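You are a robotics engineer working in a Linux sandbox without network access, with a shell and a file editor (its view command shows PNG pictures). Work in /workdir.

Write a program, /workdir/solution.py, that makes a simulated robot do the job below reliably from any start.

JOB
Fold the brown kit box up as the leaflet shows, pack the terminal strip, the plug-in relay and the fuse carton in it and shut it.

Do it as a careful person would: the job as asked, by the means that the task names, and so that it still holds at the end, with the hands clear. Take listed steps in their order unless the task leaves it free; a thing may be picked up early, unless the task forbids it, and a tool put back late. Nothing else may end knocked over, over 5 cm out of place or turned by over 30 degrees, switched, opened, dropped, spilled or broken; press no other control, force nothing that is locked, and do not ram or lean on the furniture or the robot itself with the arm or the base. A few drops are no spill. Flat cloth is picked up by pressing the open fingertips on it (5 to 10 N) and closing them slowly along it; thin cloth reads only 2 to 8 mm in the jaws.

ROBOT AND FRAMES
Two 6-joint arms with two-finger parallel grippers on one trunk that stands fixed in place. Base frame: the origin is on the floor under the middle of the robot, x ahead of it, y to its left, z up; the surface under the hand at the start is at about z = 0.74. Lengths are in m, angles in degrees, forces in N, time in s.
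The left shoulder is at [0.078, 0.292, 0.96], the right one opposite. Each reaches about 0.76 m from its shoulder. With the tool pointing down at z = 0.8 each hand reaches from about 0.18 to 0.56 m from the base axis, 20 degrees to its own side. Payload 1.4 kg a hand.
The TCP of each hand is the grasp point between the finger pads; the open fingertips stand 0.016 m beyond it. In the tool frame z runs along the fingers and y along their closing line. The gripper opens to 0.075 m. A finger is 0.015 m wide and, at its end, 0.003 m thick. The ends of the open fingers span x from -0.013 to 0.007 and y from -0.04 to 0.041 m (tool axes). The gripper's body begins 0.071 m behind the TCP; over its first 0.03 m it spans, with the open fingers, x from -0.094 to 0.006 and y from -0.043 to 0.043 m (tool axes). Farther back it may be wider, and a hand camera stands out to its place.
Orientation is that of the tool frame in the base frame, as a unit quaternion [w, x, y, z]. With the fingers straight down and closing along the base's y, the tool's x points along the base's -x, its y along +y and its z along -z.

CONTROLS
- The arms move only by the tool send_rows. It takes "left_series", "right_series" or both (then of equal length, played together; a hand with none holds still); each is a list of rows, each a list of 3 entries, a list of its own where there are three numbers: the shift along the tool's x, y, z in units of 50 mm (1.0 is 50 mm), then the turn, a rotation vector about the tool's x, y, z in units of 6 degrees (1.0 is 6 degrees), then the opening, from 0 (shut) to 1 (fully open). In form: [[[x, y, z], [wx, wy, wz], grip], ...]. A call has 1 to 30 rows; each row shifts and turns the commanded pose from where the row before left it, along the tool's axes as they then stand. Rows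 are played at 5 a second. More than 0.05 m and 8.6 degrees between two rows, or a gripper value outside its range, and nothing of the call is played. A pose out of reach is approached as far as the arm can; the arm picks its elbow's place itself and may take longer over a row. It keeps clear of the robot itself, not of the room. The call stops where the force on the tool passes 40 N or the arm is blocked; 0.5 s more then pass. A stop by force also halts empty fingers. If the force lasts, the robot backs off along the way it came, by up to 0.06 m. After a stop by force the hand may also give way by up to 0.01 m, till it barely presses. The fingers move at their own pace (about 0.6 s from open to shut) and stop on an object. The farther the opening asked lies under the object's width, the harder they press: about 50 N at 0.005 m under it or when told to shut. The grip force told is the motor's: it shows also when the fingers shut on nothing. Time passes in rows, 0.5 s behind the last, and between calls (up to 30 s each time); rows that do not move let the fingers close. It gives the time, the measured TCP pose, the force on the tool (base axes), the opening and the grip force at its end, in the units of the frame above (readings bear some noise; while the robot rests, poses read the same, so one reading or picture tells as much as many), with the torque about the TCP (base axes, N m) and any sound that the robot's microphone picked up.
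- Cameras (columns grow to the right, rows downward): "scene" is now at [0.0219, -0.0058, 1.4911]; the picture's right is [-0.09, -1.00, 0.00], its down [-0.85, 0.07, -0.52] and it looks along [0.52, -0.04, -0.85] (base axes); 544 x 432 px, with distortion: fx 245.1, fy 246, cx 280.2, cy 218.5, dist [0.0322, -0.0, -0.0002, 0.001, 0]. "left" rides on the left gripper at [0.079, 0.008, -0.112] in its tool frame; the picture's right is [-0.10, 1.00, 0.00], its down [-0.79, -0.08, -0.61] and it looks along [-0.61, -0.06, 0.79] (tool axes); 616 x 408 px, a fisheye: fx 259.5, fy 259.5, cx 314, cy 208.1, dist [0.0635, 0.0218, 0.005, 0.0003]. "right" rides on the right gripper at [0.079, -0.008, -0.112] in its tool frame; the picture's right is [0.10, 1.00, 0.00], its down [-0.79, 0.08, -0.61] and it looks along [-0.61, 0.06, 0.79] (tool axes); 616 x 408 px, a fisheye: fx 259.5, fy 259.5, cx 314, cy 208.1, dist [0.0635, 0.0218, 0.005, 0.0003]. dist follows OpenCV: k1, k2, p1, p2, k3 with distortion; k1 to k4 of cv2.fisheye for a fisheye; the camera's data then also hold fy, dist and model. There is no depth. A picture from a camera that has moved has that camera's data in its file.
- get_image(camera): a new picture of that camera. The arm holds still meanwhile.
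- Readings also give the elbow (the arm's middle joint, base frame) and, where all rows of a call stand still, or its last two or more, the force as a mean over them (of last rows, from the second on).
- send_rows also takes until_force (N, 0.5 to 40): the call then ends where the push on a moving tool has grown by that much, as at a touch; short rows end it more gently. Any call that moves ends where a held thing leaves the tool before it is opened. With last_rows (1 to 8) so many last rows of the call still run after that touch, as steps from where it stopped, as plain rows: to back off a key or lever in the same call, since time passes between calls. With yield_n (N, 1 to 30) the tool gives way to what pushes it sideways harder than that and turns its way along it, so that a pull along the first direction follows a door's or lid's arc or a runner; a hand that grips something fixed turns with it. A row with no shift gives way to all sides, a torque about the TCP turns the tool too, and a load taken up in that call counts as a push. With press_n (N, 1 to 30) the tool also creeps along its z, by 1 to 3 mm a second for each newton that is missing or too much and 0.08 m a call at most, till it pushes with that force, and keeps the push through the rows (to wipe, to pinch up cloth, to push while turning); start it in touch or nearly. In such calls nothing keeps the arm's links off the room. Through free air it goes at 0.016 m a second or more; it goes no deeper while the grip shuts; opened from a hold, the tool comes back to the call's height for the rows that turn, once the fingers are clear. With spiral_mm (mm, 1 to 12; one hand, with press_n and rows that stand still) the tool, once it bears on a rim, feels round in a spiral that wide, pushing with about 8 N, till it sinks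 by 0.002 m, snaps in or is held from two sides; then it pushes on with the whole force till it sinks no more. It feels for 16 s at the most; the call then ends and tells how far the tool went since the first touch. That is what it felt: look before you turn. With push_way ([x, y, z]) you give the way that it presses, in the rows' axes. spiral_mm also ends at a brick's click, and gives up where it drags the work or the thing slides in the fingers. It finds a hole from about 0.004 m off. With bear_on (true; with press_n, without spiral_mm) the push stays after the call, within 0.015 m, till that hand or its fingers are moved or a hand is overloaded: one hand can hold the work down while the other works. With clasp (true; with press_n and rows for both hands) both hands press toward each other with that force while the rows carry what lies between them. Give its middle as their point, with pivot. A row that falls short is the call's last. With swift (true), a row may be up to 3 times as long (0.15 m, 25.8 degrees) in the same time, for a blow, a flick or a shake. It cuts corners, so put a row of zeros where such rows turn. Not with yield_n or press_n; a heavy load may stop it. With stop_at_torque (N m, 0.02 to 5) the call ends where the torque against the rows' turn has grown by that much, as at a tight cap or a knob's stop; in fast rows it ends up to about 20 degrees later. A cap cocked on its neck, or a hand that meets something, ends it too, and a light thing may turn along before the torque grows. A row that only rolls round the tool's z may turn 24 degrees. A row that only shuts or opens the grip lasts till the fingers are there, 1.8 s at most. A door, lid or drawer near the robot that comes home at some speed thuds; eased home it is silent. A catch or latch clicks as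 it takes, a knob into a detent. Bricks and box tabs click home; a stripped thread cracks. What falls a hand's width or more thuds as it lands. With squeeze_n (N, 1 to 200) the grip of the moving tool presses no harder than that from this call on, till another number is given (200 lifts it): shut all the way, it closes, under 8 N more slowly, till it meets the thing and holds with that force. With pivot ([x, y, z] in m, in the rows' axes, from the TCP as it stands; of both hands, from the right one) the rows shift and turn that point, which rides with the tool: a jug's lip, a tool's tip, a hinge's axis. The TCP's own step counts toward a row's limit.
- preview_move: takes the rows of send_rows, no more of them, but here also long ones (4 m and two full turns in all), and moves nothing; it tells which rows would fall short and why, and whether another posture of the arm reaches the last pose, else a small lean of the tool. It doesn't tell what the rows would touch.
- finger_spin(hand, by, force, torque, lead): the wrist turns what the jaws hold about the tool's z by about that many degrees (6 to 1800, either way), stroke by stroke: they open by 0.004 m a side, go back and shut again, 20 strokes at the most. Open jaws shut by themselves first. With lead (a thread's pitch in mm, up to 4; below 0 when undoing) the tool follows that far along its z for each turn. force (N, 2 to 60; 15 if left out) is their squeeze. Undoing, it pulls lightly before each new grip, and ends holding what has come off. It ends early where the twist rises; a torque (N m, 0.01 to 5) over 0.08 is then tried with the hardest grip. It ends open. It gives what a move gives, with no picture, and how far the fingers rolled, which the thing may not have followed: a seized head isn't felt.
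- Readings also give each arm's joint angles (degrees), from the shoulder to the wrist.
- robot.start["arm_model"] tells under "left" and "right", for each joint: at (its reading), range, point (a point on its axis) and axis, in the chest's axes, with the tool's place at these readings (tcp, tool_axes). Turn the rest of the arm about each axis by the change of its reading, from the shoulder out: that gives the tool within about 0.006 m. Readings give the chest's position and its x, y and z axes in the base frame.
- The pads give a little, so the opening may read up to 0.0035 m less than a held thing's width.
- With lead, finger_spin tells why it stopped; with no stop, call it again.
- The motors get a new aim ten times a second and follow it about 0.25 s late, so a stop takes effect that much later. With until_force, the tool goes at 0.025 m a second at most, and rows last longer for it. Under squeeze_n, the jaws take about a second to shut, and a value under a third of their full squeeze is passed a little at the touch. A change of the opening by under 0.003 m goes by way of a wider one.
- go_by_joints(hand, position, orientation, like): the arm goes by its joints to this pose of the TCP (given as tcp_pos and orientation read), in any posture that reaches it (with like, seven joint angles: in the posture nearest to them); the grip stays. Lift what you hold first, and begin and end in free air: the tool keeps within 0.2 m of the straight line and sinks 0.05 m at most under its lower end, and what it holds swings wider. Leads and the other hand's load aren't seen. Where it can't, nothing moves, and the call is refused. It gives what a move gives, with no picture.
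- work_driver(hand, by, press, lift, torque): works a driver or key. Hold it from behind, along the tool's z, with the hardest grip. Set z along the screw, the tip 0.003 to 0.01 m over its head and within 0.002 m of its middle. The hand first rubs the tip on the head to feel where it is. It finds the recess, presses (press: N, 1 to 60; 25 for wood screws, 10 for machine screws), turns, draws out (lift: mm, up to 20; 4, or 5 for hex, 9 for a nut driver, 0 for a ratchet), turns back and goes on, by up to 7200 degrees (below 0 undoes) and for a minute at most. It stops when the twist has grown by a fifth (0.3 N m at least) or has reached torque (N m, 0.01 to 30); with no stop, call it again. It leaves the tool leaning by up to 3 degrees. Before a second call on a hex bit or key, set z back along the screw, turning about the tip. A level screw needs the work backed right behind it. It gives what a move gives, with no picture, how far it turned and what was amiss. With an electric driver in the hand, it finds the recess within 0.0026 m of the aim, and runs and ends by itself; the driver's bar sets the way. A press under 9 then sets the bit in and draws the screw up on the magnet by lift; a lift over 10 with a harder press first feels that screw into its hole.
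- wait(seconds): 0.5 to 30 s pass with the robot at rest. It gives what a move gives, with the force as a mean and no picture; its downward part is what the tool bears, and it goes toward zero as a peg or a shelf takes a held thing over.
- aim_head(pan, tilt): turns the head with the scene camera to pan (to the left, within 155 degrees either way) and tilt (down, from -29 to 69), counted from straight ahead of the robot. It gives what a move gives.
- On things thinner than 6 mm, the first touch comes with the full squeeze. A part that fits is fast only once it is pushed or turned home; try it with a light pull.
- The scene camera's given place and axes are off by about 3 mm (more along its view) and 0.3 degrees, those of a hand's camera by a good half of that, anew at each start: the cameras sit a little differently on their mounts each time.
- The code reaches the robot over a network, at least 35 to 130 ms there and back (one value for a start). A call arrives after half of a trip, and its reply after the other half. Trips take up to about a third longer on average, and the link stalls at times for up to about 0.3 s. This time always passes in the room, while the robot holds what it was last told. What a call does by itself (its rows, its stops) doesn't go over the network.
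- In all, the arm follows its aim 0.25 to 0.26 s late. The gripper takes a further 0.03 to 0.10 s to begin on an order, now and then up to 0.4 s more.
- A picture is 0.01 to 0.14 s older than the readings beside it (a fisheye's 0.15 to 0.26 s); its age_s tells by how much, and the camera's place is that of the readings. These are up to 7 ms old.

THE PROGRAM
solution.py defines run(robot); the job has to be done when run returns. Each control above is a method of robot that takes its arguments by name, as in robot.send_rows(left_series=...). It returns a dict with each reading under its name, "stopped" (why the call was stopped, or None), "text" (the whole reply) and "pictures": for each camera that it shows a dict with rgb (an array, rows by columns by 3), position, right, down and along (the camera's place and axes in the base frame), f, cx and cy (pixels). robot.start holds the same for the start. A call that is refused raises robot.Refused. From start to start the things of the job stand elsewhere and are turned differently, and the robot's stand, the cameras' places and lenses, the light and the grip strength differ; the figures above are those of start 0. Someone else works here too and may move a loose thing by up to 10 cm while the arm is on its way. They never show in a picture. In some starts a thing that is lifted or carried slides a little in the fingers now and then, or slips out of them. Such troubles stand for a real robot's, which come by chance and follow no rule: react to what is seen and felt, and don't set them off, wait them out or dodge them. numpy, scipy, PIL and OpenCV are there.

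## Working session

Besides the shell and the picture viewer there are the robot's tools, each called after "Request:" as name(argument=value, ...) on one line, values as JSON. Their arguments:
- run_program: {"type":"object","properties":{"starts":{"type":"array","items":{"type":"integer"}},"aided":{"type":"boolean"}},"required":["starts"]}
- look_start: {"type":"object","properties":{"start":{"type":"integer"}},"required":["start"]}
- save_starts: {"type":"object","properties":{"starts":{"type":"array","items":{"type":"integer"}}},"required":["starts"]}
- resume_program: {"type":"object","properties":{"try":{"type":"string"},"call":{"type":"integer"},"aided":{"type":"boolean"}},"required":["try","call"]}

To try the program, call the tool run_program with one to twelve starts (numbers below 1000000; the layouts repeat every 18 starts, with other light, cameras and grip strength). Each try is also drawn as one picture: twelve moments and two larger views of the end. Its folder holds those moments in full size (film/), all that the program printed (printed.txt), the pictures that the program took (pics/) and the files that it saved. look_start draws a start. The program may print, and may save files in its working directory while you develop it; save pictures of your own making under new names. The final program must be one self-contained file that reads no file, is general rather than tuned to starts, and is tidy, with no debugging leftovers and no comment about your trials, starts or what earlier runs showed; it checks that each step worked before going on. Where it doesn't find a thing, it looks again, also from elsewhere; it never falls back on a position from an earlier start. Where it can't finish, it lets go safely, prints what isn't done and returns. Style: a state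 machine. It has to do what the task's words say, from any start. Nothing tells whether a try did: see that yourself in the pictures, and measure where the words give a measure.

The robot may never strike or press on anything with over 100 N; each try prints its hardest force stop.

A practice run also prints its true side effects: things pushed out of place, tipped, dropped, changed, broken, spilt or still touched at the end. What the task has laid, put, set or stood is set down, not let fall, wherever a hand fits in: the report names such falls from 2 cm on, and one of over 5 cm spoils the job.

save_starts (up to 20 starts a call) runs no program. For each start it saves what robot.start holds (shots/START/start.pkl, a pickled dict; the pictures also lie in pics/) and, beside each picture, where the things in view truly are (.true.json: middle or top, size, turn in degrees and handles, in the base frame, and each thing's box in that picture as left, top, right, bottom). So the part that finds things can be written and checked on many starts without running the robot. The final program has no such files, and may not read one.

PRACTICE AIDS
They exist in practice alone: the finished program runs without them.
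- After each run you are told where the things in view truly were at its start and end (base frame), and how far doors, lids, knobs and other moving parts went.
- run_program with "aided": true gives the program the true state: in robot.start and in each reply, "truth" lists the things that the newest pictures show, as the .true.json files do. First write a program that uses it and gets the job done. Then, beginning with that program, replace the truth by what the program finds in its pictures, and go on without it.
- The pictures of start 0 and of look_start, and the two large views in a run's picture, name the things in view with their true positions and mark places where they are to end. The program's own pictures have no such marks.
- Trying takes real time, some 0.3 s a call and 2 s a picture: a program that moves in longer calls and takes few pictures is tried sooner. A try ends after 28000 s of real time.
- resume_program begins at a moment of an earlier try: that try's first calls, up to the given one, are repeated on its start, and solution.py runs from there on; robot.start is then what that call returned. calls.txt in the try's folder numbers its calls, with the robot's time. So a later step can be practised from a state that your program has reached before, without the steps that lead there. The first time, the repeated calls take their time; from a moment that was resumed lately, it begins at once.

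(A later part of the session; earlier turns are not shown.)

```bash
cd /workdir; ls; wc -l src/*.py ex/*.py; cat mk.sh; cat src/geom.py src/kin.py src/model.py
```

```text
ex
mk.sh
pics
runs
shots
solution.py
src
start0
w
   47 src/camera.py
  107 src/dev.py
   79 src/geom.py
   63 src/kin.py
  105 src/model.py
  121 src/rig.py
   84 src/track0.py
  117 src/world.py
   22 ex/e1.py
   22 ex/e2.py
   16 ex/e3.py
   20 ex/e4.py
   35 ex/e5.py
   21 ex/e6.py
   17 ex/e7.py
   45 ex/e8.py
  921 total
#!/bin/bash
# ./mk.sh ex/x.py [RUN CHECKPOINT]
cd /workdir; cat src/geom.py src/kin.py src/model.py src/camera.py src/track0.py src/world.py src/rig.py src/dev.py $1 > solution.py
if [ -n "$2" ]; then python3 - "$2" "$3" <<'P'
import sys,glob,pickle,base64,zlib,os
d=sorted(glob.glob('runs/'+sys.argv[1]+'*'))[-1];c=pickle.load(open(d+'/checks.pkl','rb'))[sys.argv[2]]
open('solution.py','a').write('\nRESUME=%r\nRESUME_AT=%r\n'%(base64.b64encode(zlib.compress(pickle.dumps(c))).decode(),sys.argv[2]))
print('resume',os.path.basename(d),'call',c['n'])
P
fi
python3 -c "import ast;ast.parse(open('solution.py').read())"
import cv2
import numpy as np
from scipy.ndimage import gaussian_filter, map_coordinates
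from scipy.spatial.transform import Rotation

# All lengths are in mm and all angles in degrees, unless a name says otherwise.

# ---------------------------------------------------------------- geometry

X, Y, Z = np.eye(3)


def unit(v):
    v = np.asarray(v, float)
    return v / (np.linalg.norm(v, axis=-1, keepdims=True) + 1e-12)


def turn(axis, angle):
    """Rotation matrix for a turn about an axis."""
    x, y, z = unit(axis)
    k = np.array([[0, -z, y], [z, 0, -x], [-y, x, 0]])
    a = np.radians(angle)
    return np.eye(3) + np.sin(a) * k + (1 - np.cos(a)) * k @ k


def from_rotvec(v):
    return turn(v, np.linalg.norm(v))


def rotvec(R):
    return Rotation.from_matrix(R).as_rotvec(degrees=True)


def frame(R=np.eye(3), p=(0, 0, 0)):
    T = np.eye(4)
    T[:3, :3], T[:3, 3] = R, p
    return T


def inverse(T):
    return frame(T[:3, :3].T, -T[:3, :3].T @ T[:3, 3])


def about(point, axis, angle):
    """Rigid turn about the line through a point."""
    R = turn(axis, angle)
    return frame(R, point - R @ point)


def apply(T, points):
    return np.asarray(points, float) @ T[:3, :3].T + T[:3, 3]


def shifted(T, d):
    return frame(T[:3, :3], T[:3, 3] + d)


def blend(A, B, s):
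    R = A[:3, :3] @ from_rotvec(s * rotvec(A[:3, :3].T @ B[:3, :3]))
    return frame(R, (1 - s) * A[:3, 3] + s * B[:3, 3])


def cosd(a):
    return np.cos(np.radians(a))


def sind(a):
    return np.sin(np.radians(a))


def wrap(a, period=360):
    return (a + period / 2) % period - period / 2


def read_pose(reply, hand):
    w, x, y, z = reply[hand + "_orientation"]
    return frame(Rotation.from_quat([x, y, z, w]).as_matrix(), 1000 * np.array(reply[hand + "_tcp_pos"]))


# ---------------------------------------------------------------- the arm's kinematics

JOINTS = [0, 1, 3, 4, 5, 6]
FINGER_REACH = 16.0
FULL_GAP = 75.0


class Chain:
    """Forward and inverse kinematics of one arm, from the robot's own description."""

    def __init__(self, start, hand):
        model = start["arm_model"][hand]
        chest = 1000 * np.array(start["chest position"])
        self.side = 1 if hand == "left" else -1
        self.at = np.array(model["at"])[JOINTS]
        self.limits = np.array(model["range"])[JOINTS]
        self.points = 1000 * np.array(model["point"])[JOINTS] + chest
        self.axes = unit(np.array(model["axis"])[JOINTS])
        u, _, vt = np.linalg.svd(np.array(model["tool_axes"]).T)
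        self.tool = frame(u @ vt, 1000 * np.array(model["tcp"]) + chest)
        points, _, tool = self.links([0, 0, 90, 0, 90, 0])
        self.column = np.array([*points[0][:2], points[1][2]])
        self.shoulder_offset = points[1][0] - points[0][0]
        self.upper = points[2][2] - points[1][2]
        fore = points[3] - points[2]
        self.fore, self.fore_bend = np.hypot(fore[0], fore[2]), np.degrees(np.arctan2(fore[2], fore[0]))
        self.wrist_offset = points[4][0] - points[3][0]
        self.wrist = apply(inverse(tool), [points[4][0], points[5][1], points[5][2]])

    def links(self, q):
        """Joint points, joint axes and the tool's pose at joint angles q."""
        T, points, axes = np.eye(4), [], []
        for point, axis, angle in zip(self.points, self.axes, q - self.at):
            points.append(apply(T, point))
            axes.append(T[:3, :3] @ axis)
            T = T @ about(point, axis, angle)
        return np.array(points), np.array(axes), T @ self.tool

    def solve(self, T):
        """Joint angles for a tool pose, and the least room (degrees) that they leave to any limit."""
        w = apply(T, self.wrist) - self.column
        yaw = np.degrees(np.arctan2(w[1], w[0]))
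        R = turn(Z, -yaw) @ T[:3, :3]
        swing = np.degrees(np.arcsin(np.clip(R[1, 2], -1, 1)))
        pitch = np.degrees(np.arctan2(-R[2, 2], R[0, 2]))
        rest = turn(Z, -swing) @ turn(Y, -pitch) @ R
        roll = np.degrees(np.arctan2(rest[2, 1], rest[1, 1]))
        out = np.hypot(w[0], w[1]) - self.shoulder_offset - self.wrist_offset * cosd(pitch)
        up = w[2] + self.wrist_offset * sind(pitch)
        c = (out ** 2 + up ** 2 - self.upper ** 2 - self.fore ** 2) / (2 * self.upper * self.fore)
        bend = np.degrees(np.arccos(np.clip(c, -1, 1)))
        lean = np.degrees(np.arctan2(out, up) - np.arctan2(self.fore * sind(bend), self.upper + self.fore * cosd(bend)))
        elbow = bend + self.fore_bend
        q = np.array([-self.side * yaw, lean, elbow, pitch - lean - elbow + 90, 90 + self.side * swing, -self.side * roll])
        room = min((q - self.limits[:, 0]).min(), (self.limits[:, 1] - q).min(), bend - 10 - 200 * max(c - 1, 0))
        return q, room

    def jacobian(self, q):
        """Tool shift (mm) and turn (degrees) for one degree of each joint."""
        points, axes, T = self.links(q)
        return np.vstack([np.radians(np.cross(axes, T[:3, 3] - points)).T, axes.T])


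# ---------------------------------------------------------------- the blank

# Box frame: origin under the middle of the floor panel, u across, v toward the lid, z up.
CARD = 2.8
SIDE_U, WALL_V, EAR_V, WING_U = 91.4, 81.5, 78.2, 87.0
TOP_V, INNER_V, LID_V, FLAP_V = 129.6, 136.3, 129.7, 282.7
SIDE_EDGE, WING_EDGE, INNER_EDGE, FLAP_EDGE = 139.5, 127.1, 182.5, 321.6


def mirrored(half):
    return half + [(-u, v) for u, v in half[::-1]]


def blank_panels():
    """name: (parent, hinge point, hinge axis, outline) in the flat blank."""
    panels = {
        "floor": (None, None, None, mirrored([(SIDE_U, -WALL_V), (SIDE_U, -EAR_V), (SIDE_U, EAR_V), (SIDE_U, WALL_V)])),
        "front": ("floor", (0, -WALL_V), -X, mirrored([(92.8, -TOP_V), (92.8, -86), (SIDE_U, -WALL_V)])),
        "top": ("front", (0, -TOP_V), -X, mirrored([(88.7, -INNER_V), (88.7, -TOP_V)])),
        "inner": ("top", (0, -INNER_V), -X, mirrored([(33.5, -INNER_EDGE), (35.5, -185.4), (67.5, -185.4), (69.5, -INNER_EDGE),
                                                      (85.8, -INNER_EDGE), (88.7, -INNER_V)])),
        "back": ("floor", (0, WALL_V), X, mirrored([(SIDE_U, WALL_V), (SIDE_U, LID_V)])),
        "lid": ("back", (0, LID_V), X, mirrored([(WING_U, LID_V), (WING_U, 135), (WING_U, 276), (WING_U, FLAP_V)])),
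        "flap": ("lid", (0, FLAP_V), X, mirrored([(82.3, FLAP_V), (70.8, FLAP_EDGE)])),
    }
    for s in (1, -1):
        parts = {
            "side": ("floor", (SIDE_U, 0), -s * Y, [(SIDE_U, -EAR_V), (SIDE_EDGE, -EAR_V), (SIDE_EDGE, EAR_V), (SIDE_U, EAR_V)]),
            "front ear": (("side", s), (0, -EAR_V), -X, [(94.8, -138.2), (127.4, -138.2), (137.7, -118.2), (137.7, -EAR_V), (94.8, -EAR_V)]),
            "back ear": (("side", s), (0, EAR_V), X, [(94.8, EAR_V), (137.7, EAR_V), (137.7, 113.2), (127.4, 133.2), (94.8, 133.2)]),
            "wing": ("lid", (WING_U, 0), -s * Y, [(WING_U, 135), (95, 137.3), (104.3, 143.3), (115.5, 157.3), (WING_EDGE, 179),
                                                  (WING_EDGE, 260), (WING_U, 276)]),
        }
        for name, (parent, (u, v), axis, outline) in parts.items():
            panels[name, s] = (parent, (s * u, v), axis, [(s * a, b) for a, b in outline[::s]])
    return panels


PANELS = blank_panels()
CREASES = [name for name in PANELS if name != "floor"]
SLOTS = [[(s * u, v) for u, v in [(33, -77.4), (33, -72.8), (69, -72.8), (69, -77.4)][::s]] for s in (1, -1)]


def carries(crease, name):
    return name is not None and (name == crease or carries(crease, PANELS[name][0]))


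CARRIES = {crease: np.array([carries(crease, name) for name in PANELS]) for crease in CREASES}


def panel_frames(angles):
    """For each panel, the map from the flat blank to the box frame."""
    frames = {"floor": np.eye(4)}
    for name in CREASES:
        parent, (u, v), axis, _ = PANELS[name]
        frames[name] = frames[parent] @ about(np.array([u, v, CARD / 2]), axis, angles.get(name, 0.0))
    return frames


def edge_samples(spacing=5.0):
    """Points along all panel edges: panel index, place in the flat blank, direction along the edge."""
    index, places, tangents = [], [], []
    for i, name in enumerate(PANELS):
        for outline in [PANELS[name][3]] + (SLOTS if name == "floor" else []):
            for a, b in zip(np.array(outline, float), np.roll(outline, -1, 0)):
                length = np.linalg.norm(b - a)
                count = int(round((length - 3) / spacing)) if length > 7 else 0
                for k in range(count):
                    index.append(i)
                    places.append([*(a + unit(b - a) * (1.5 + (length - 3) * (k + 0.5) / count)), 0])
                    tangents.append([*unit(b - a), 0])
    return np.array(index), np.array(places), np.array(tangents)


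EDGE_PANEL, EDGE_PLACE, EDGE_ALONG = edge_samples()


def inside(outline, points):
    """Which of the points lie within a polygon."""
    a = np.array(outline, float)
    b = np.roll(a, -1, 0)
    x, y = points[:, :1], points[:, 1:2]
    spans = (a[:, 1] > y) != (b[:, 1] > y)
    cross = a[:, 0] + (y - a[:, 1]) * (b[:, 0] - a[:, 0]) / (b[:, 1] - a[:, 1] + 1e-12)
    return (spans & (x < cross)).sum(1) % 2 == 1


def cast(frames, eye, points):
    """For rays from the eye through points: the first panel hit (-1: none), how far (1: at the point), on which face."""
    hit, depth, face = np.full(len(points), -1), np.full(len(points), np.inf), np.zeros(len(points))
    for i, name in enumerate(PANELS):
        back = inverse(frames[name])
        e, d = apply(back, eye), (points - eye) @ back[:3, :3].T
        for height in (0.0, CARD):
            t = (height - e[2]) / np.where(abs(d[:, 2]) < 1e-9, 1e-9, d[:, 2])
            k = np.flatnonzero((t > 0) & (t < depth))
            at = e + t[k, None] * d[k]
            on = inside(PANELS[name][3], at)
            if name == "floor":
                on &= ~(inside(SLOTS[0], at) | inside(SLOTS[1], at))
            k = k[on]
            hit[k], depth[k], face[k] = i, t[k], np.sign(e[2] - CARD / 2)
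    return hit, depth, face
```

```bash
cd /workdir; cat src/camera.py src/track0.py src/world.py
```

```text
# ---------------------------------------------------------------- pictures

class Picture:
    """One picture with its lens and its camera's reported pose."""

    def __init__(self, data):
        self.rgb = np.asarray(data["rgb"], float)
        self.fisheye = data["model"] == "fisheye"
        self.focal = np.array([data["f"], data["fy"]])
        self.centre = np.array([data["cx"], data["cy"]])
        self.dist = np.array(data["dist"], float)
        u, _, vt = np.linalg.svd(np.stack([data["right"], data["down"], data["along"]], 1))
        self.pose = frame(u @ vt, 1000 * np.array(data["position"]))
        self.smooth = gaussian_filter(self.rgb, (0.7, 0.7, 0))
        self.usable = np.zeros(self.rgb.shape[:2], np.uint8)
        self.usable[3:-3, 3:-3] = 1
        if self.fisheye:
            rows, cols = np.indices(self.usable.shape)
            self.usable[np.hypot(cols - self.centre[0], rows - self.centre[1]) > 1.14 * self.focal[0]] = 0

    def pixels(self, points):
        """Pixels of points given in the camera's frame."""
        k, xy = self.dist, points[..., :2]
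        if self.fisheye:
            r = np.linalg.norm(xy, axis=-1, keepdims=True) + 1e-9
            t = np.minimum(np.arctan2(r, points[..., 2:]), 1.6)
            return self.centre + self.focal * xy / r * t * np.polyval([k[3], k[2], k[1], k[0], 1], t * t)
        xy = xy / np.maximum(points[..., 2:], 1.0)
        r2 = np.sum(xy * xy, -1, keepdims=True)
        skew = 2 * xy * (xy @ k[[3, 2]])[..., None] + r2 * k[[3, 2]]
        return self.centre + self.focal * (xy * np.polyval([k[4], k[1], k[0], 1], r2) + skew)

    def rays(self, pixels):
        """Unit rays, in the camera's frame, through pixels."""
        K = np.array([[self.focal[0], 0, self.centre[0]], [0, self.focal[1], self.centre[1]], [0, 0, 1]])
        undistort = cv2.fisheye.undistortPoints if self.fisheye else cv2.undistortPoints
        xy = undistort(np.array(pixels, float).reshape(-1, 1, 2), K, self.dist)[:, 0]
        return unit(np.c_[xy, np.ones(len(xy))])

    def sample(self, pixels):
        where = [pixels[..., 1], pixels[..., 0]]
        return np.stack([map_coordinates(self.smooth[..., c], where, order=1, mode="nearest") for c in range(3)], -1)

    def sees(self, pixels):
        return map_coordinates(self.usable, [pixels[..., 1], pixels[..., 0]], order=0) > 0


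# ---------------------------------------------------------------- edge tracking

def box_points(x, y, z):
    return np.array([(a, b, c) for a in x for b in y for c in z], float)


def hand_parts(gap):
    """Convex parts of a hand in the tool frame."""
    # Cross-sections of a finger: z, x of its back edge, thickness there and at its front edge.
    rings = [(16, -7, 3, 3), (-10, -29, 5, 9), (-32, -53, 6, 17), (-52, -92, 8, 27), (-64, -92, 8, 27)]
    parts = [box_points((-94, 6), (-46, 46), (-84, -64)), box_points((-90, -14), (-30, 30), (-200, -84))]
    for sign in (1, -1):
        corners = np.array([[(x, sign * (gap / 2 + y), z) for x, y in ((x0, 0), (x0, t0), (6, 0), (6, t1))] for z, x0, t0, t1 in rings])
        parts += [corners[i:i + 2].reshape(-1, 3) for i in range(len(rings) - 1)]
    return parts


CAMERA_PARTS = [box_points((66, 104), (-24, 24), (-136, -98)), box_points((-14, 70), (-14, 14), (-120, -106))]


def blot(picture, eye, parts, margin):
    """Mark the pixels covered by convex parts as unusable."""
    for part in parts:
        a, b = np.triu_indices(len(part), 1)
        points = apply(inverse(eye), np.concatenate([part[a] + s * (part[b] - part[a]) for s in (0, 0.33, 0.67, 1)]))
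        points = points[points[:, 2] > 0.2 * np.linalg.norm(points, axis=1)]
        if len(points) > 2:
            hull = cv2.convexHull(np.round(picture.pixels(points)).astype(np.int32))
            cv2.fillConvexPoly(picture.usable, hull, 0)
            cv2.polylines(picture.usable, [hull], True, 0, 2 * margin)


def visible_edges(picture, eye, angles):
    """The model's edge points that a camera at `eye` (box frame) should see."""
    frames = panel_frames(angles)
    F = np.array([frames[name] for name in PANELS])[EDGE_PANEL]
    R, normal = F[:, :3, :3], F[:, :3, 2]
    low = np.einsum("nij,nj->ni", R, EDGE_PLACE) + F[:, :3, 3]
    along = np.einsum("nij,nj->ni", R, EDGE_ALONG)
    outward = np.cross(along, normal)
    ray = unit(low - eye[:3, 3])
    facing = -np.sign(np.sum(ray * normal, 1))
    lit_rim = (np.sum(ray * outward, 1) < 0) & (outward[:, 2] > 0.3)
    height = CARD * ((facing > 0) ^ lit_rim)
    points = low + height[:, None] * normal
    across = unit(np.cross(along, ray))
    across *= np.sign(np.sum(across * outward, 1))[:, None]
    pixel = np.linalg.norm(points - eye[:3, 3], axis=1, keepdims=True) / picture.focal[0]
    own, own_depth, own_face = cast(frames, eye[:3, 3], points - 1.5 * pixel * across)
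    other, other_depth, other_face = cast(frames, eye[:3, 3], points + 1.5 * pixel * across)
    far, _, _ = cast(frames, eye[:3, 3], points + 3.0 * pixel * across)
    clear = (own == EDGE_PANEL) & (abs(np.sum(ray * normal, 1)) > 0.1)
    outline = clear & (other < 0) & (far < 0)
    normals = np.array([frames[name][:3, 2] for name in PANELS])
    shade = abs(normals[other][:, 2] * other_face - normal[:, 2] * facing)
    inner = clear & (other >= 0) & (other == far) & (shade > 0.4) & (other_depth > 0.97)
    k = np.flatnonzero(outline | inner)
    return dict(k=k, points=points[k], along=along[k], across=across[k], outline=outline[k], frames=frames,
                darker=np.sign(normal[k, 2] * facing[k] - normals[other[k]][:, 2] * other_face[k]))


def find_edges(picture, eye, edges, reach):
    """Search across each model edge for the picture's edge: pixel normals, offsets and strengths."""
    back = inverse(eye)
    at = picture.pixels(apply(back, edges["points"]))
    t = unit(picture.pixels(apply(back, edges["points"] + edges["along"])) - at)
    n = np.c_[t[:, 1], -t[:, 0]]
    n *= np.sign(np.sum(n * (picture.pixels(apply(back, edges["points"] + edges["across"])) - at), 1))[:, None]
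    s = np.arange(-reach - 1.5, reach + 1.6, 0.5)
    line = at[:, None] + s[None, :, None] * n[:, None]
    colour = picture.sample(line)
    red, brown = colour[..., 0], colour[..., 0] - colour[..., 2]
    value = np.where(edges["outline"][:, None], 0.4 * red + brown, edges["darker"][:, None] * red)
    drop = value[:, :-4] - value[:, 4:]
    seen = picture.sees(line)
    drop[~(seen[:, :-4] & seen[:, 4:])] = 0
    s = s[2:-2]
    best = 1 + np.argmax((drop * np.exp(-0.5 * (s / reach) ** 2))[:, 1:-1], 1)
    rows = np.arange(len(best))
    a, b, c = drop[rows, best - 1], drop[rows, best], drop[rows, best + 1]
    offset = s[best] + 0.5 * np.clip(0.5 * (a - c) / np.minimum(a - 2 * b + c, -1e-6), -1, 1)
    return n, offset, b, picture.sees(at)


# ---------------------------------------------------------------- what is known of the box, the arms and the cameras

TABLE_Z = 740.0
HANDS = ("left", "right")
BOX, HEAD = slice(0, 3), slice(3, 9)
OFFSET = {"left": slice(9, 15), "right": slice(15, 21)}
PLAY = {"left": slice(21, 27), "right": slice(27, 33)}
MOUNT = {"left": slice(33, 36), "right": slice(36, 39)}
CREASE = {name: 39 + i for i, name in enumerate(CREASES)}
PLAY_SPREAD = np.array([0.25, 0.2, 0.3, 0.35, 0.3, 0.3])


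class World:
    """A Kalman filter over the box's place, its crease angles and the errors of the arms and cameras."""

    def __init__(self, start):
        self.chains = {hand: Chain(start, hand) for hand in HANDS}
        self.mounts = {hand: inverse(read_pose(start, hand)) @ Picture(start["pictures"][hand]).pose for hand in HANDS}
        self.x = np.zeros(39 + len(CREASES))
        spread = np.full(len(self.x), 0.05)
        spread[HEAD] = [0.3, 0.3, 0.3, 4, 4, 5]
        for hand in HANDS:
            spread[OFFSET[hand]] = [0.8, 1.0, 1.5, 2.5, 2.5, 2.5]
            spread[PLAY[hand]] = PLAY_SPREAD
            spread[MOUNT[hand]] = [1.0, 1.0, 0.5]
        self.cov = np.diag(spread ** 2)

    def reset(self, index, value, spread):
        self.x[index] = value
        self.cov[index, :] = self.cov[:, index] = 0
        k = np.arange(len(self.x))[index]
        self.cov[k, k] = np.square(spread)

    def loosen(self, shift, yaw):
        """Allow for the box having moved."""
        self.cov[BOX, BOX] += np.diag(np.square([shift, shift, yaw]))

    def expect(self, name, angle, spread=0.05):
        self.reset(CREASE[name], angle, spread)

    def angles(self, x=None):
        return {name: (self.x if x is None else x)[i] for name, i in CREASE.items()}

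    def box(self, x=None):
        a, b, yaw = (self.x if x is None else x)[BOX]
        return frame(turn(Z, yaw), (a, b, TABLE_Z))

    def error(self, hand, q, x=None):
        """The rigid map from the pose that is read at joint angles q to the true pose."""
        x = self.x if x is None else x
        chain = self.chains[hand]
        return chain.links(q + x[OFFSET[hand]] + x[PLAY[hand]])[2] @ inverse(chain.links(q)[2])

    def tool(self, hand, reply, x=None):
        return self.error(hand, np.array(reply[hand + "_joint angles"])[JOINTS], x) @ read_pose(reply, hand)

    def eye(self, camera, picture, reply, x=None):
        """A camera's true pose in the base frame."""
        x = self.x if x is None else x
        if camera == "scene":
            return picture.pose @ frame(from_rotvec(x[HEAD][:3]), x[HEAD][3:])
        q = np.array(reply[camera + "_joint angles"])[JOINTS]
        return self.error(camera, q, x) @ shifted(picture.pose, read_pose(reply, camera)[:3, :3] @ x[MOUNT[camera]])

    def hide_arms(self, camera, picture, reply):
        eye = self.eye(camera, picture, reply)
        for hand in HANDS:
            parts = hand_parts(1000 * reply[hand + "_finger_gap"])
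            if hand == camera:
                blot(picture, self.mounts[hand], parts, 4)
                continue
            tool = self.tool(hand, reply)
            joints = self.chains[hand].links(np.array(reply[hand + "_joint angles"])[JOINTS])[0]
            cube = box_points(*[(-38, 38)] * 3)
            parts = [apply(tool, part) for part in parts + CAMERA_PARTS]
            parts += [np.vstack([a + cube, b + cube]) for a, b in zip(joints[1:4], joints[2:5])]
            blot(picture, eye, parts, 3)

    def track(self, camera, picture, reply, reaches=(12, 8, 5, 3, 3)):
        """Fit the state to a picture's edges. Gives the share of the model's edges that it found, and their number."""
        if camera != "scene":
            self.reset(PLAY[camera], 0, PLAY_SPREAD)
        self.hide_arms(camera, picture, reply)
        own = [HEAD] if camera == "scene" else [OFFSET[camera], PLAY[camera], MOUNT[camera]]
        rigid = np.concatenate([np.arange(len(self.x))[s] for s in [BOX] + own])
        prior = np.linalg.inv(self.cov)
        x = self.x.copy()
        for reach in reaches:
            eye = inverse(self.box(x)) @ self.eye(camera, picture, reply, x)
            edges = visible_edges(picture, eye, self.angles(x))
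            normals, offsets, strengths, seen = find_edges(picture, eye, edges, reach)
            k = seen & (strengths > 6)
            points, offsets, panel = edges["points"][k], offsets[k], EDGE_PANEL[edges["k"][k]]
            local = apply(inverse(eye), points)
            slope = np.stack([np.sum((picture.pixels(local + 0.1 * a) - picture.pixels(local)) * normals[k], 1) * 10 for a in np.eye(3)], 1)
            J = np.zeros((len(points), len(x)))
            for i in rigid:
                y = x.copy()
                y[i] += 0.01
                moved = apply(inverse(self.eye(camera, picture, reply, y)) @ self.box(y), points)
                J[:, i] = np.sum((moved - local) * slope, 1) * 100
            for name, i in CREASE.items():
                parent, (u, v), axis, _ = PANELS[name]
                F = edges["frames"][parent]
                motion = np.radians(np.cross(F[:3, :3] @ axis, points - apply(F, [u, v, CARD / 2]))) @ eye[:3, :3]
                J[:, i] = np.sum(motion * slope, 1) * CARRIES[name][panel]
            step = np.zeros(len(x))
            for _ in range(6):
                misses = offsets - J @ step
                weights = 1 / (1 + (4 * misses / reach) ** 2) / (0.5 * reach) ** 2
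                information = J.T @ (J * weights[:, None]) + prior
                step = np.linalg.solve(information, J.T @ (weights * offsets) + prior @ (self.x - x))
            x += step
        self.x, self.cov = x, np.linalg.inv(information)
        return np.sum(abs(misses) < 1.2) / max(seen.sum(), 1), int(seen.sum())
```

```bash
cd /workdir; cat src/rig.py src/dev.py; cat ex/e8.py
```

```text
# ---------------------------------------------------------------- moving the arms

STIFFNESS = np.radians([80, 80, 80, 10, 10, 10])  # N m a degree, for each joint
NO_LOAD = np.zeros(6)


class Hindered(Exception):
    """An arm could not follow its path."""


def load_at(force, tip=(0, 0, FINGER_REACH)):
    """A force (N, base axes) that the hand exerts at a point of the tool."""
    return np.r_[force, tip]


class Arm:
    """What has been asked of one arm."""

    def __init__(self, pose):
        self.command, self.aim, self.gap, self.load = pose, pose, FULL_GAP, NO_LOAD
        self.way = np.zeros(6)
        self.drag = np.array([0.35, 0.65, 0.5, 0.5, 0.45, 0.42]) * [[1], [1]]
        self.trim = np.zeros(6)


class Rig:
    """The robot, driven in true poses of the base frame, with the joints' give and friction allowed for."""

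    def __init__(self, robot):
        self.robot, self.reply = robot, robot.start
        self.world = World(robot.start)
        self.arms = {hand: Arm(read_pose(robot.start, hand)) for hand in HANDS}

    def tool(self, hand):
        return self.world.tool(hand, self.reply)

    def gap(self, hand):
        return 1000 * self.reply[hand + "_finger_gap"]

    def joints(self, hand):
        return self.world.chains[hand].solve(read_pose(self.reply, hand))[0]

    def joints_for(self, hand, pose):
        """The joint readings at which the tool truly has this pose."""
        return self.world.chains[hand].solve(pose)[0] - self.world.x[OFFSET[hand]] - self.world.x[PLAY[hand]]

    def by_joints(self, hand, pose):
        arm, reading = self.arms[hand], self.world.chains[hand].links(self.joints_for(hand, pose))[2]
        x, y, z, w = Rotation.from_matrix(reading[:3, :3]).as_quat()
        self.reply = self.robot.go_by_joints(hand=hand, position=(reading[:3, 3] / 1000).tolist(), orientation=[w, x, y, z])
        arm.command, arm.aim, arm.load = reading, pose, NO_LOAD

    def rows(self, hand, path):
        """The rows that take a hand along a list of (pose, gap, load)."""
        arm, chain = self.arms[hand], self.world.chains[hand]
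        rows, last = [], self.joints(hand)
        for pose, gap, load in path:
            q = self.joints_for(hand, pose)
            moves = abs(q - last) > 0.08
            arm.way, last = np.where(moves, np.sign(q - last), arm.way), np.where(moves, q, last)
            points, axes, tool = chain.links(q)
            torque = np.cross(axes, apply(tool, load[3:]) - points) @ load[:3] / 1000
            goal = chain.links(q + torque / STIFFNESS + np.where(arm.way > 0, arm.drag[0], -arm.drag[1]) + arm.trim)[2]
            step = inverse(arm.command) @ goal
            count = int(1 + max(np.linalg.norm(step[:3, 3]) / 49, np.linalg.norm(rotvec(step[:3, :3])) / 8.5))
            for i in range(count):
                part = inverse(blend(arm.command, goal, i / count)) @ blend(arm.command, goal, (i + 1) / count)
                rows.append([(part[:3, 3] / 50).tolist(), (rotvec(part[:3, :3]) / 6).tolist(), float(np.clip(gap / FULL_GAP, 0, 1))])
            arm.command = goal
        arm.aim, arm.gap, arm.load = path[-1]
        return rows

    def play(self, paths, rest=0, **options):
        series = {hand + "_series": self.rows(hand, path) for hand, path in paths.items()}
        count = max(map(len, series.values())) + rest
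        for rows in series.values():
            rows += [[[0, 0, 0], [0, 0, 0], rows[-1][2]]] * (count - len(rows))
        for i in range(0, count, 30):
            self.reply = self.robot.send_rows(**{key: rows[i:i + 30] for key, rows in series.items()}, **options)
            if self.reply["stopped"] or "out of reach" in self.reply["text"]:
                raise Hindered(self.reply["stopped"] or "a pose is out of reach")

    def line(self, hand, poses, gap=None, load=None, pace=25.0):
        """A path from the hand's present aim through poses, at `pace` mm a row; the load changes evenly on the way."""
        arm = self.arms[hand]
        gap, load = arm.gap if gap is None else gap, arm.load if load is None else load
        path, last = [], arm.aim
        for pose in poses:
            far = np.linalg.norm(pose[:3, 3] - last[:3, 3]) / pace
            turned = np.linalg.norm(rotvec(last[:3, :3].T @ pose[:3, :3])) / min(7.0, 1.5 + pace / 3)
            count = int(np.ceil(max(far, turned, np.linalg.norm(load[:3] - arm.load[:3]) / 6 / len(poses), 0.5)))
            path += [blend(last, pose, (i + 1) / count) for i in range(count)]
            last = pose
        before = arm.load if arm.load[:3].any() else np.r_[0, 0, 0, load[3:]]
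        after = load if load[:3].any() else np.r_[0, 0, 0, before[3:]]
        return [(pose, gap, before + (after - before) * (i + 1) / len(path)) for i, pose in enumerate(path)]

    def move(self, hand, *poses, gap=None, load=None, pace=25.0, rest=0, **options):
        self.play({hand: self.line(hand, poses or [self.arms[hand].aim], gap, load, pace)}, rest, **options)

    def miss(self, hand):
        """How far the fingertips are from their aim."""
        return apply(self.arms[hand].aim, FINGER_REACH * Z) - apply(self.tool(hand), FINGER_REACH * Z)

    def settle(self, hand, within=1.2, tries=4):
        """In free air, work off what friction leaves between the tool and its aim, and learn that friction."""
        arm = self.arms[hand]
        for _ in range(tries):
            short = (self.joints_for(hand, arm.aim) - self.joints(hand)) * arm.way
            if np.linalg.norm(self.miss(hand)) < within:
                break
            arm.drag = np.clip(arm.drag + 0.5 * short * [arm.way > 0, arm.way < 0], 0.1, 1.6)
            self.move(hand, rest=1)

    def look(self, camera, **options):
        if camera != "scene":
            self.reply = self.robot.wait(seconds=0.5)
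        picture = Picture(self.robot.get_image(camera=camera)["pictures"][camera])
        return self.world.track(camera, picture, self.reply, **options)


# ---- development helpers (not part of the final program)
import pickle, time
np.set_printoptions(suppress=True, linewidth=200, precision=1)
DOWN = np.diag([-1., 1, -1])
TN = {"front": "front wall", "top": "wall top", "inner": "inner wall", "back": "back wall", "lid": "lid", "flap": "lid flap"}
for s_, w_ in ((1, "right"), (-1, "left")):
    TN.update({("side", s_): w_ + " side", ("front ear", s_): w_ + " front ear", ("back ear", s_): w_ + " back ear", ("wing", s_): w_ + " lid wing"})
SH = {n: (n if isinstance(n, str) else ''.join(w[0] for w in n[0].split()) + ('+' if n[1] > 0 else '-')) for n in TN}


class Spy:
    def __init__(self, robot):
        self.r, self.start, self.Refused, self.n, self.truth, self.log = robot, robot.start, robot.Refused, 0, robot.start.get("truth"), []

    def __getattr__(self, name):
        def call(**k):
            out = getattr(self.r, name)(**k)
            self.n += 1
            if out.get("truth"): self.truth = out["truth"]
            if out.get("stopped"): print("   !! call", self.n, "stopped", out["stopped"])
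            for key in out:
                if "reach" in key or "sound" in key or "heard" in key: print("   !! call", self.n, key, out[key])
            return out
        return call


def true_state(rig):
    T = {t["name"]: t for t in rig.robot.truth or []}
    return T.get("brown kit box"), {n: T["brown kit box " + m]["now"] for n, m in TN.items() if "brown kit box " + m in T}


def tell(rig, label=""):
    b, a = true_state(rig)
    print(f"#{rig.robot.n} {label} truth", b and (b["centre"], b["yaw"], b["tilt"]), {SH[n]: v for n, v in a.items() if abs(v) > 0.6})


def show(rig, hand, label=""):
    T = inverse(rig.world.box()) @ rig.tool(hand)
    print(f"#{rig.robot.n} {label} {hand} tcp(box)", T[:3, 3], "miss", rig.world.box()[:3, :3].T @ rig.miss(hand), "F", rig.world.box()[:3, :3].T @ rig.reply[hand + "_force"],
          "gap", round(rig.reply[hand + "_finger_gap"] * 1000, 1), "q", np.round(np.array(rig.reply[hand + "_joint angles"])[JOINTS]).astype(int))


def snap(rig, cam, label=""):
    rig.robot.get_image(camera=cam); tell(rig, label + " " + cam)


def seed_truth(rig):
    b, a = true_state(rig)
    rig.world.reset(BOX, [b["centre"][0] * 1000, b["centre"][1] * 1000, b["yaw"]], [1, 1, 1])
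    for n, v in a.items(): rig.world.expect(n, v)


def tip_pose(B, p, R, tip=(0, 0, FINGER_REACH)):
    return B @ frame(R, np.array(p, float) - R @ np.array(tip, float))


_out = open("log.txt", "w") if "QUIET" not in globals() else None
_print = print
LOG = []


def print(*a, **k):
    _print(*a, **k, file=_out or None); _out and _out.flush()


_play = Rig.play


def _logged(self, paths, *a, **k):
    _play(self, paths, *a, **k)
    for h in paths:
        LOG.append((h, self.arms[h].command.copy(), {k: v for k, v in self.reply.items() if k.startswith(h)}))
    if _out: pickle.dump(LOG, open("moves.pkl", "wb"))


Rig.play = _logged




CHECKS = {}


def checkpoint(rig, name):
    state = {k: v for k, v in rig.__dict__.items() if k not in ("robot", "reply", "world")}
    state["arms"] = {h: a.__dict__ for h, a in rig.arms.items()}
    CHECKS[name] = pickle.loads(pickle.dumps(dict(n=rig.robot.n, rig=state, world={k: v for k, v in rig.world.__dict__.items() if k != "chains"}, truth=rig.robot.truth,
                                                  start={k: v for k, v in rig.robot.start.items() if k != "pictures"},
                                                  cams={h: {k: (v if k != "rgb" else np.zeros((9, 9, 3), np.uint8)) for k, v in rig.robot.start["pictures"][h].items()} for h in HANDS})))
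    pickle.dump(CHECKS, open("checks.pkl", "wb")); print(f"== checkpoint {name} at call {rig.robot.n}")


def begin(robot, cls=None):
    spy = Spy(robot); cls = cls or Rig
    if "RESUME" not in globals(): return cls(spy)
    import base64, zlib
    c = pickle.loads(zlib.decompress(base64.b64decode(RESUME)))
    spy.start = dict(c["start"], pictures=c["cams"]); spy.n = c["n"]; spy.truth = robot.start.get("truth") or c["truth"]
    rig = cls(spy); [rig.arms[h].__dict__.update(a) for h, a in c["rig"].pop("arms").items()]; rig.__dict__.update(c["rig"]); rig.world.__dict__.update(c["world"])
    rig.reply = robot.start if "left_tcp_pos" in robot.start else spy.wait(seconds=0.5)
    return rig
def fold_pose(hinge,inward,along,x,z,lean,tilt=0,tip=0):
    """hinge point, inward dir, along = direction in which the hand leans by tilt (camera side). lean>0: hand leans inward. tip: offset of the reference fingertip toward inward"""
    zt=-(np.array(inward)*sind(lean)+Z*cosd(lean)); xt=np.array(along,float)
    zt,xt=zt*cosd(tilt)-xt*sind(tilt),xt*cosd(tilt)+zt*sind(tilt)
    R=np.c_[xt,np.cross(zt,xt),zt]; n=np.array(inward)*cosd(lean)-Z*sind(lean)
    return frame(R,np.array(hinge)+x*np.array(inward)+z*Z-n*tip-R@[0,0,16])
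def truth_fix(rig,h):
    snap(rig,h); b,a=true_state(rig); w=rig.world
    for n,v in a.items(): w.expect(n,v)
    if b: w.reset(BOX,[b["centre"][0]*1000,b["centre"][1]*1000,b["yaw"]],[1,1,1])
    rig.look(h)

def stroke(rig,h,name,hinge,inward,along,L,d,leans,tilt=0,N=22,S=15,hold=0):
    w=rig.world
    def P(x,z,lean,g): return w.box()@fold_pose(hinge,inward,along,x,z,lean,tilt,g/2)
    a0=w.angles()[name]; top=L*sind(a0)
    d=min(d,71-L*cosd(a0))
    rig.move(h,P(d,top+25,-2,75),gap=75); truth_fix(rig,h)
    rig.move(h,P(d,top+10,-2,75),P(d,7,-2,75),pace=10); rig.settle(h)
    sg=np.sign((w.box()[:3,:3]@inward)@rig.arms[h].aim[:3,1])
    pin=lambda g,share=1: load_at(-N*Z,(0,sg*g/2*share,16))
    rig.move(h,P(d,0,-2,75),pace=3)
    rig.move(h,P(d,CARD,-2,75),load=pin(75,0),pace=3); show(rig,h,f'down {d:.0f} N{N} S{S} tilt{tilt}')
    g=d+L*cosd(a0)
    rig.move(h,P(d,CARD,-2,g),gap=0,load=pin(g,0.2),rest=4,squeeze_n=S); show(rig,h,'close')
    for lean in leans:
        g=rig.gap(h); rig.move(h,P(d,CARD,lean,g),load=pin(g),pace=4,gap=(d+.6)/(cosd(lean)+sind(lean))-3 if lean>15 else 0); rig.robot.get_image(camera=h)
        print(f'   lean {lean} gap {rig.gap(h):.1f} grip {rig.reply[h+"_gripper_force"]} F',w.box()[:3,:3].T@rig.reply[h+'_force'],'miss',w.box()[:3,:3].T@rig.miss(h),'angle',true_state(rig)[1].get(name))
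        if true_state(rig)[1].get(name)<lean: break
    if hold: rig.robot.wait(seconds=hold); snap(rig,h,'held')
    g=rig.gap(h)
    rig.play({h:[(P(d,CARD,lean+(8-lean)*s,g+(75-g)*s),g+(75-g)*s,pin(g+(75-g)*s)) for s in np.linspace(0,1,7)[1:]]})
    rig.move(h,P(d,CARD,0,75),load=NO_LOAD); rig.move(h,P(d-5,65,0,75),pace=15); truth_fix(rig,h)

def drag(rig,h,goal,N,at=(0,-20,0)):
    w=rig.world
    Q=lambda B,z: B@fold_pose(at,-X,-Y,0,z,0,0)
    B=w.box(); rig.move(h,Q(B,70),Q(B,8),gap=75); rig.settle(h); rig.move(h,Q(B,0),pace=3); rig.move(h,Q(B,CARD),load=load_at(-N*Z)); show(rig,h,'pressed')
    way=unit(goal[:3,3]-B[:3,3])
    rig.move(h,Q(goal,CARD),load=load_at(-N*Z+.4*N*way),pace=6); show(rig,h,'dragged'); rig.move(h,load=NO_LOAD); rig.move(h,Q(goal,70)); truth_fix(rig,h)

def run(robot):
    rig=begin(robot); w=rig.world; h='left'
    drag(rig,h,frame(turn(Z,178),(400,72,740)),6)
    drag(rig,h,frame(turn(Z,195),(380,72,740)),6)
    drag(rig,h,frame(turn(Z,180),(365,85,740)),3)
    checkpoint(rig,'dragged')
    for i in range(5):
        a=w.angles()['side',-1]
        k=dict(leans=(5,12,20),S=14,N=24) if a<6 else dict(leans=(12,24,35),S=7,N=22) if a<28 else dict(leans=(10,20,25,25),S=8,N=22,hold=10 if a<60 else 30)
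        stroke(rig,h,('side',-1),(-91.4,-50,0),X,-Y,48,35,**k); checkpoint(rig,f't{i}')
```

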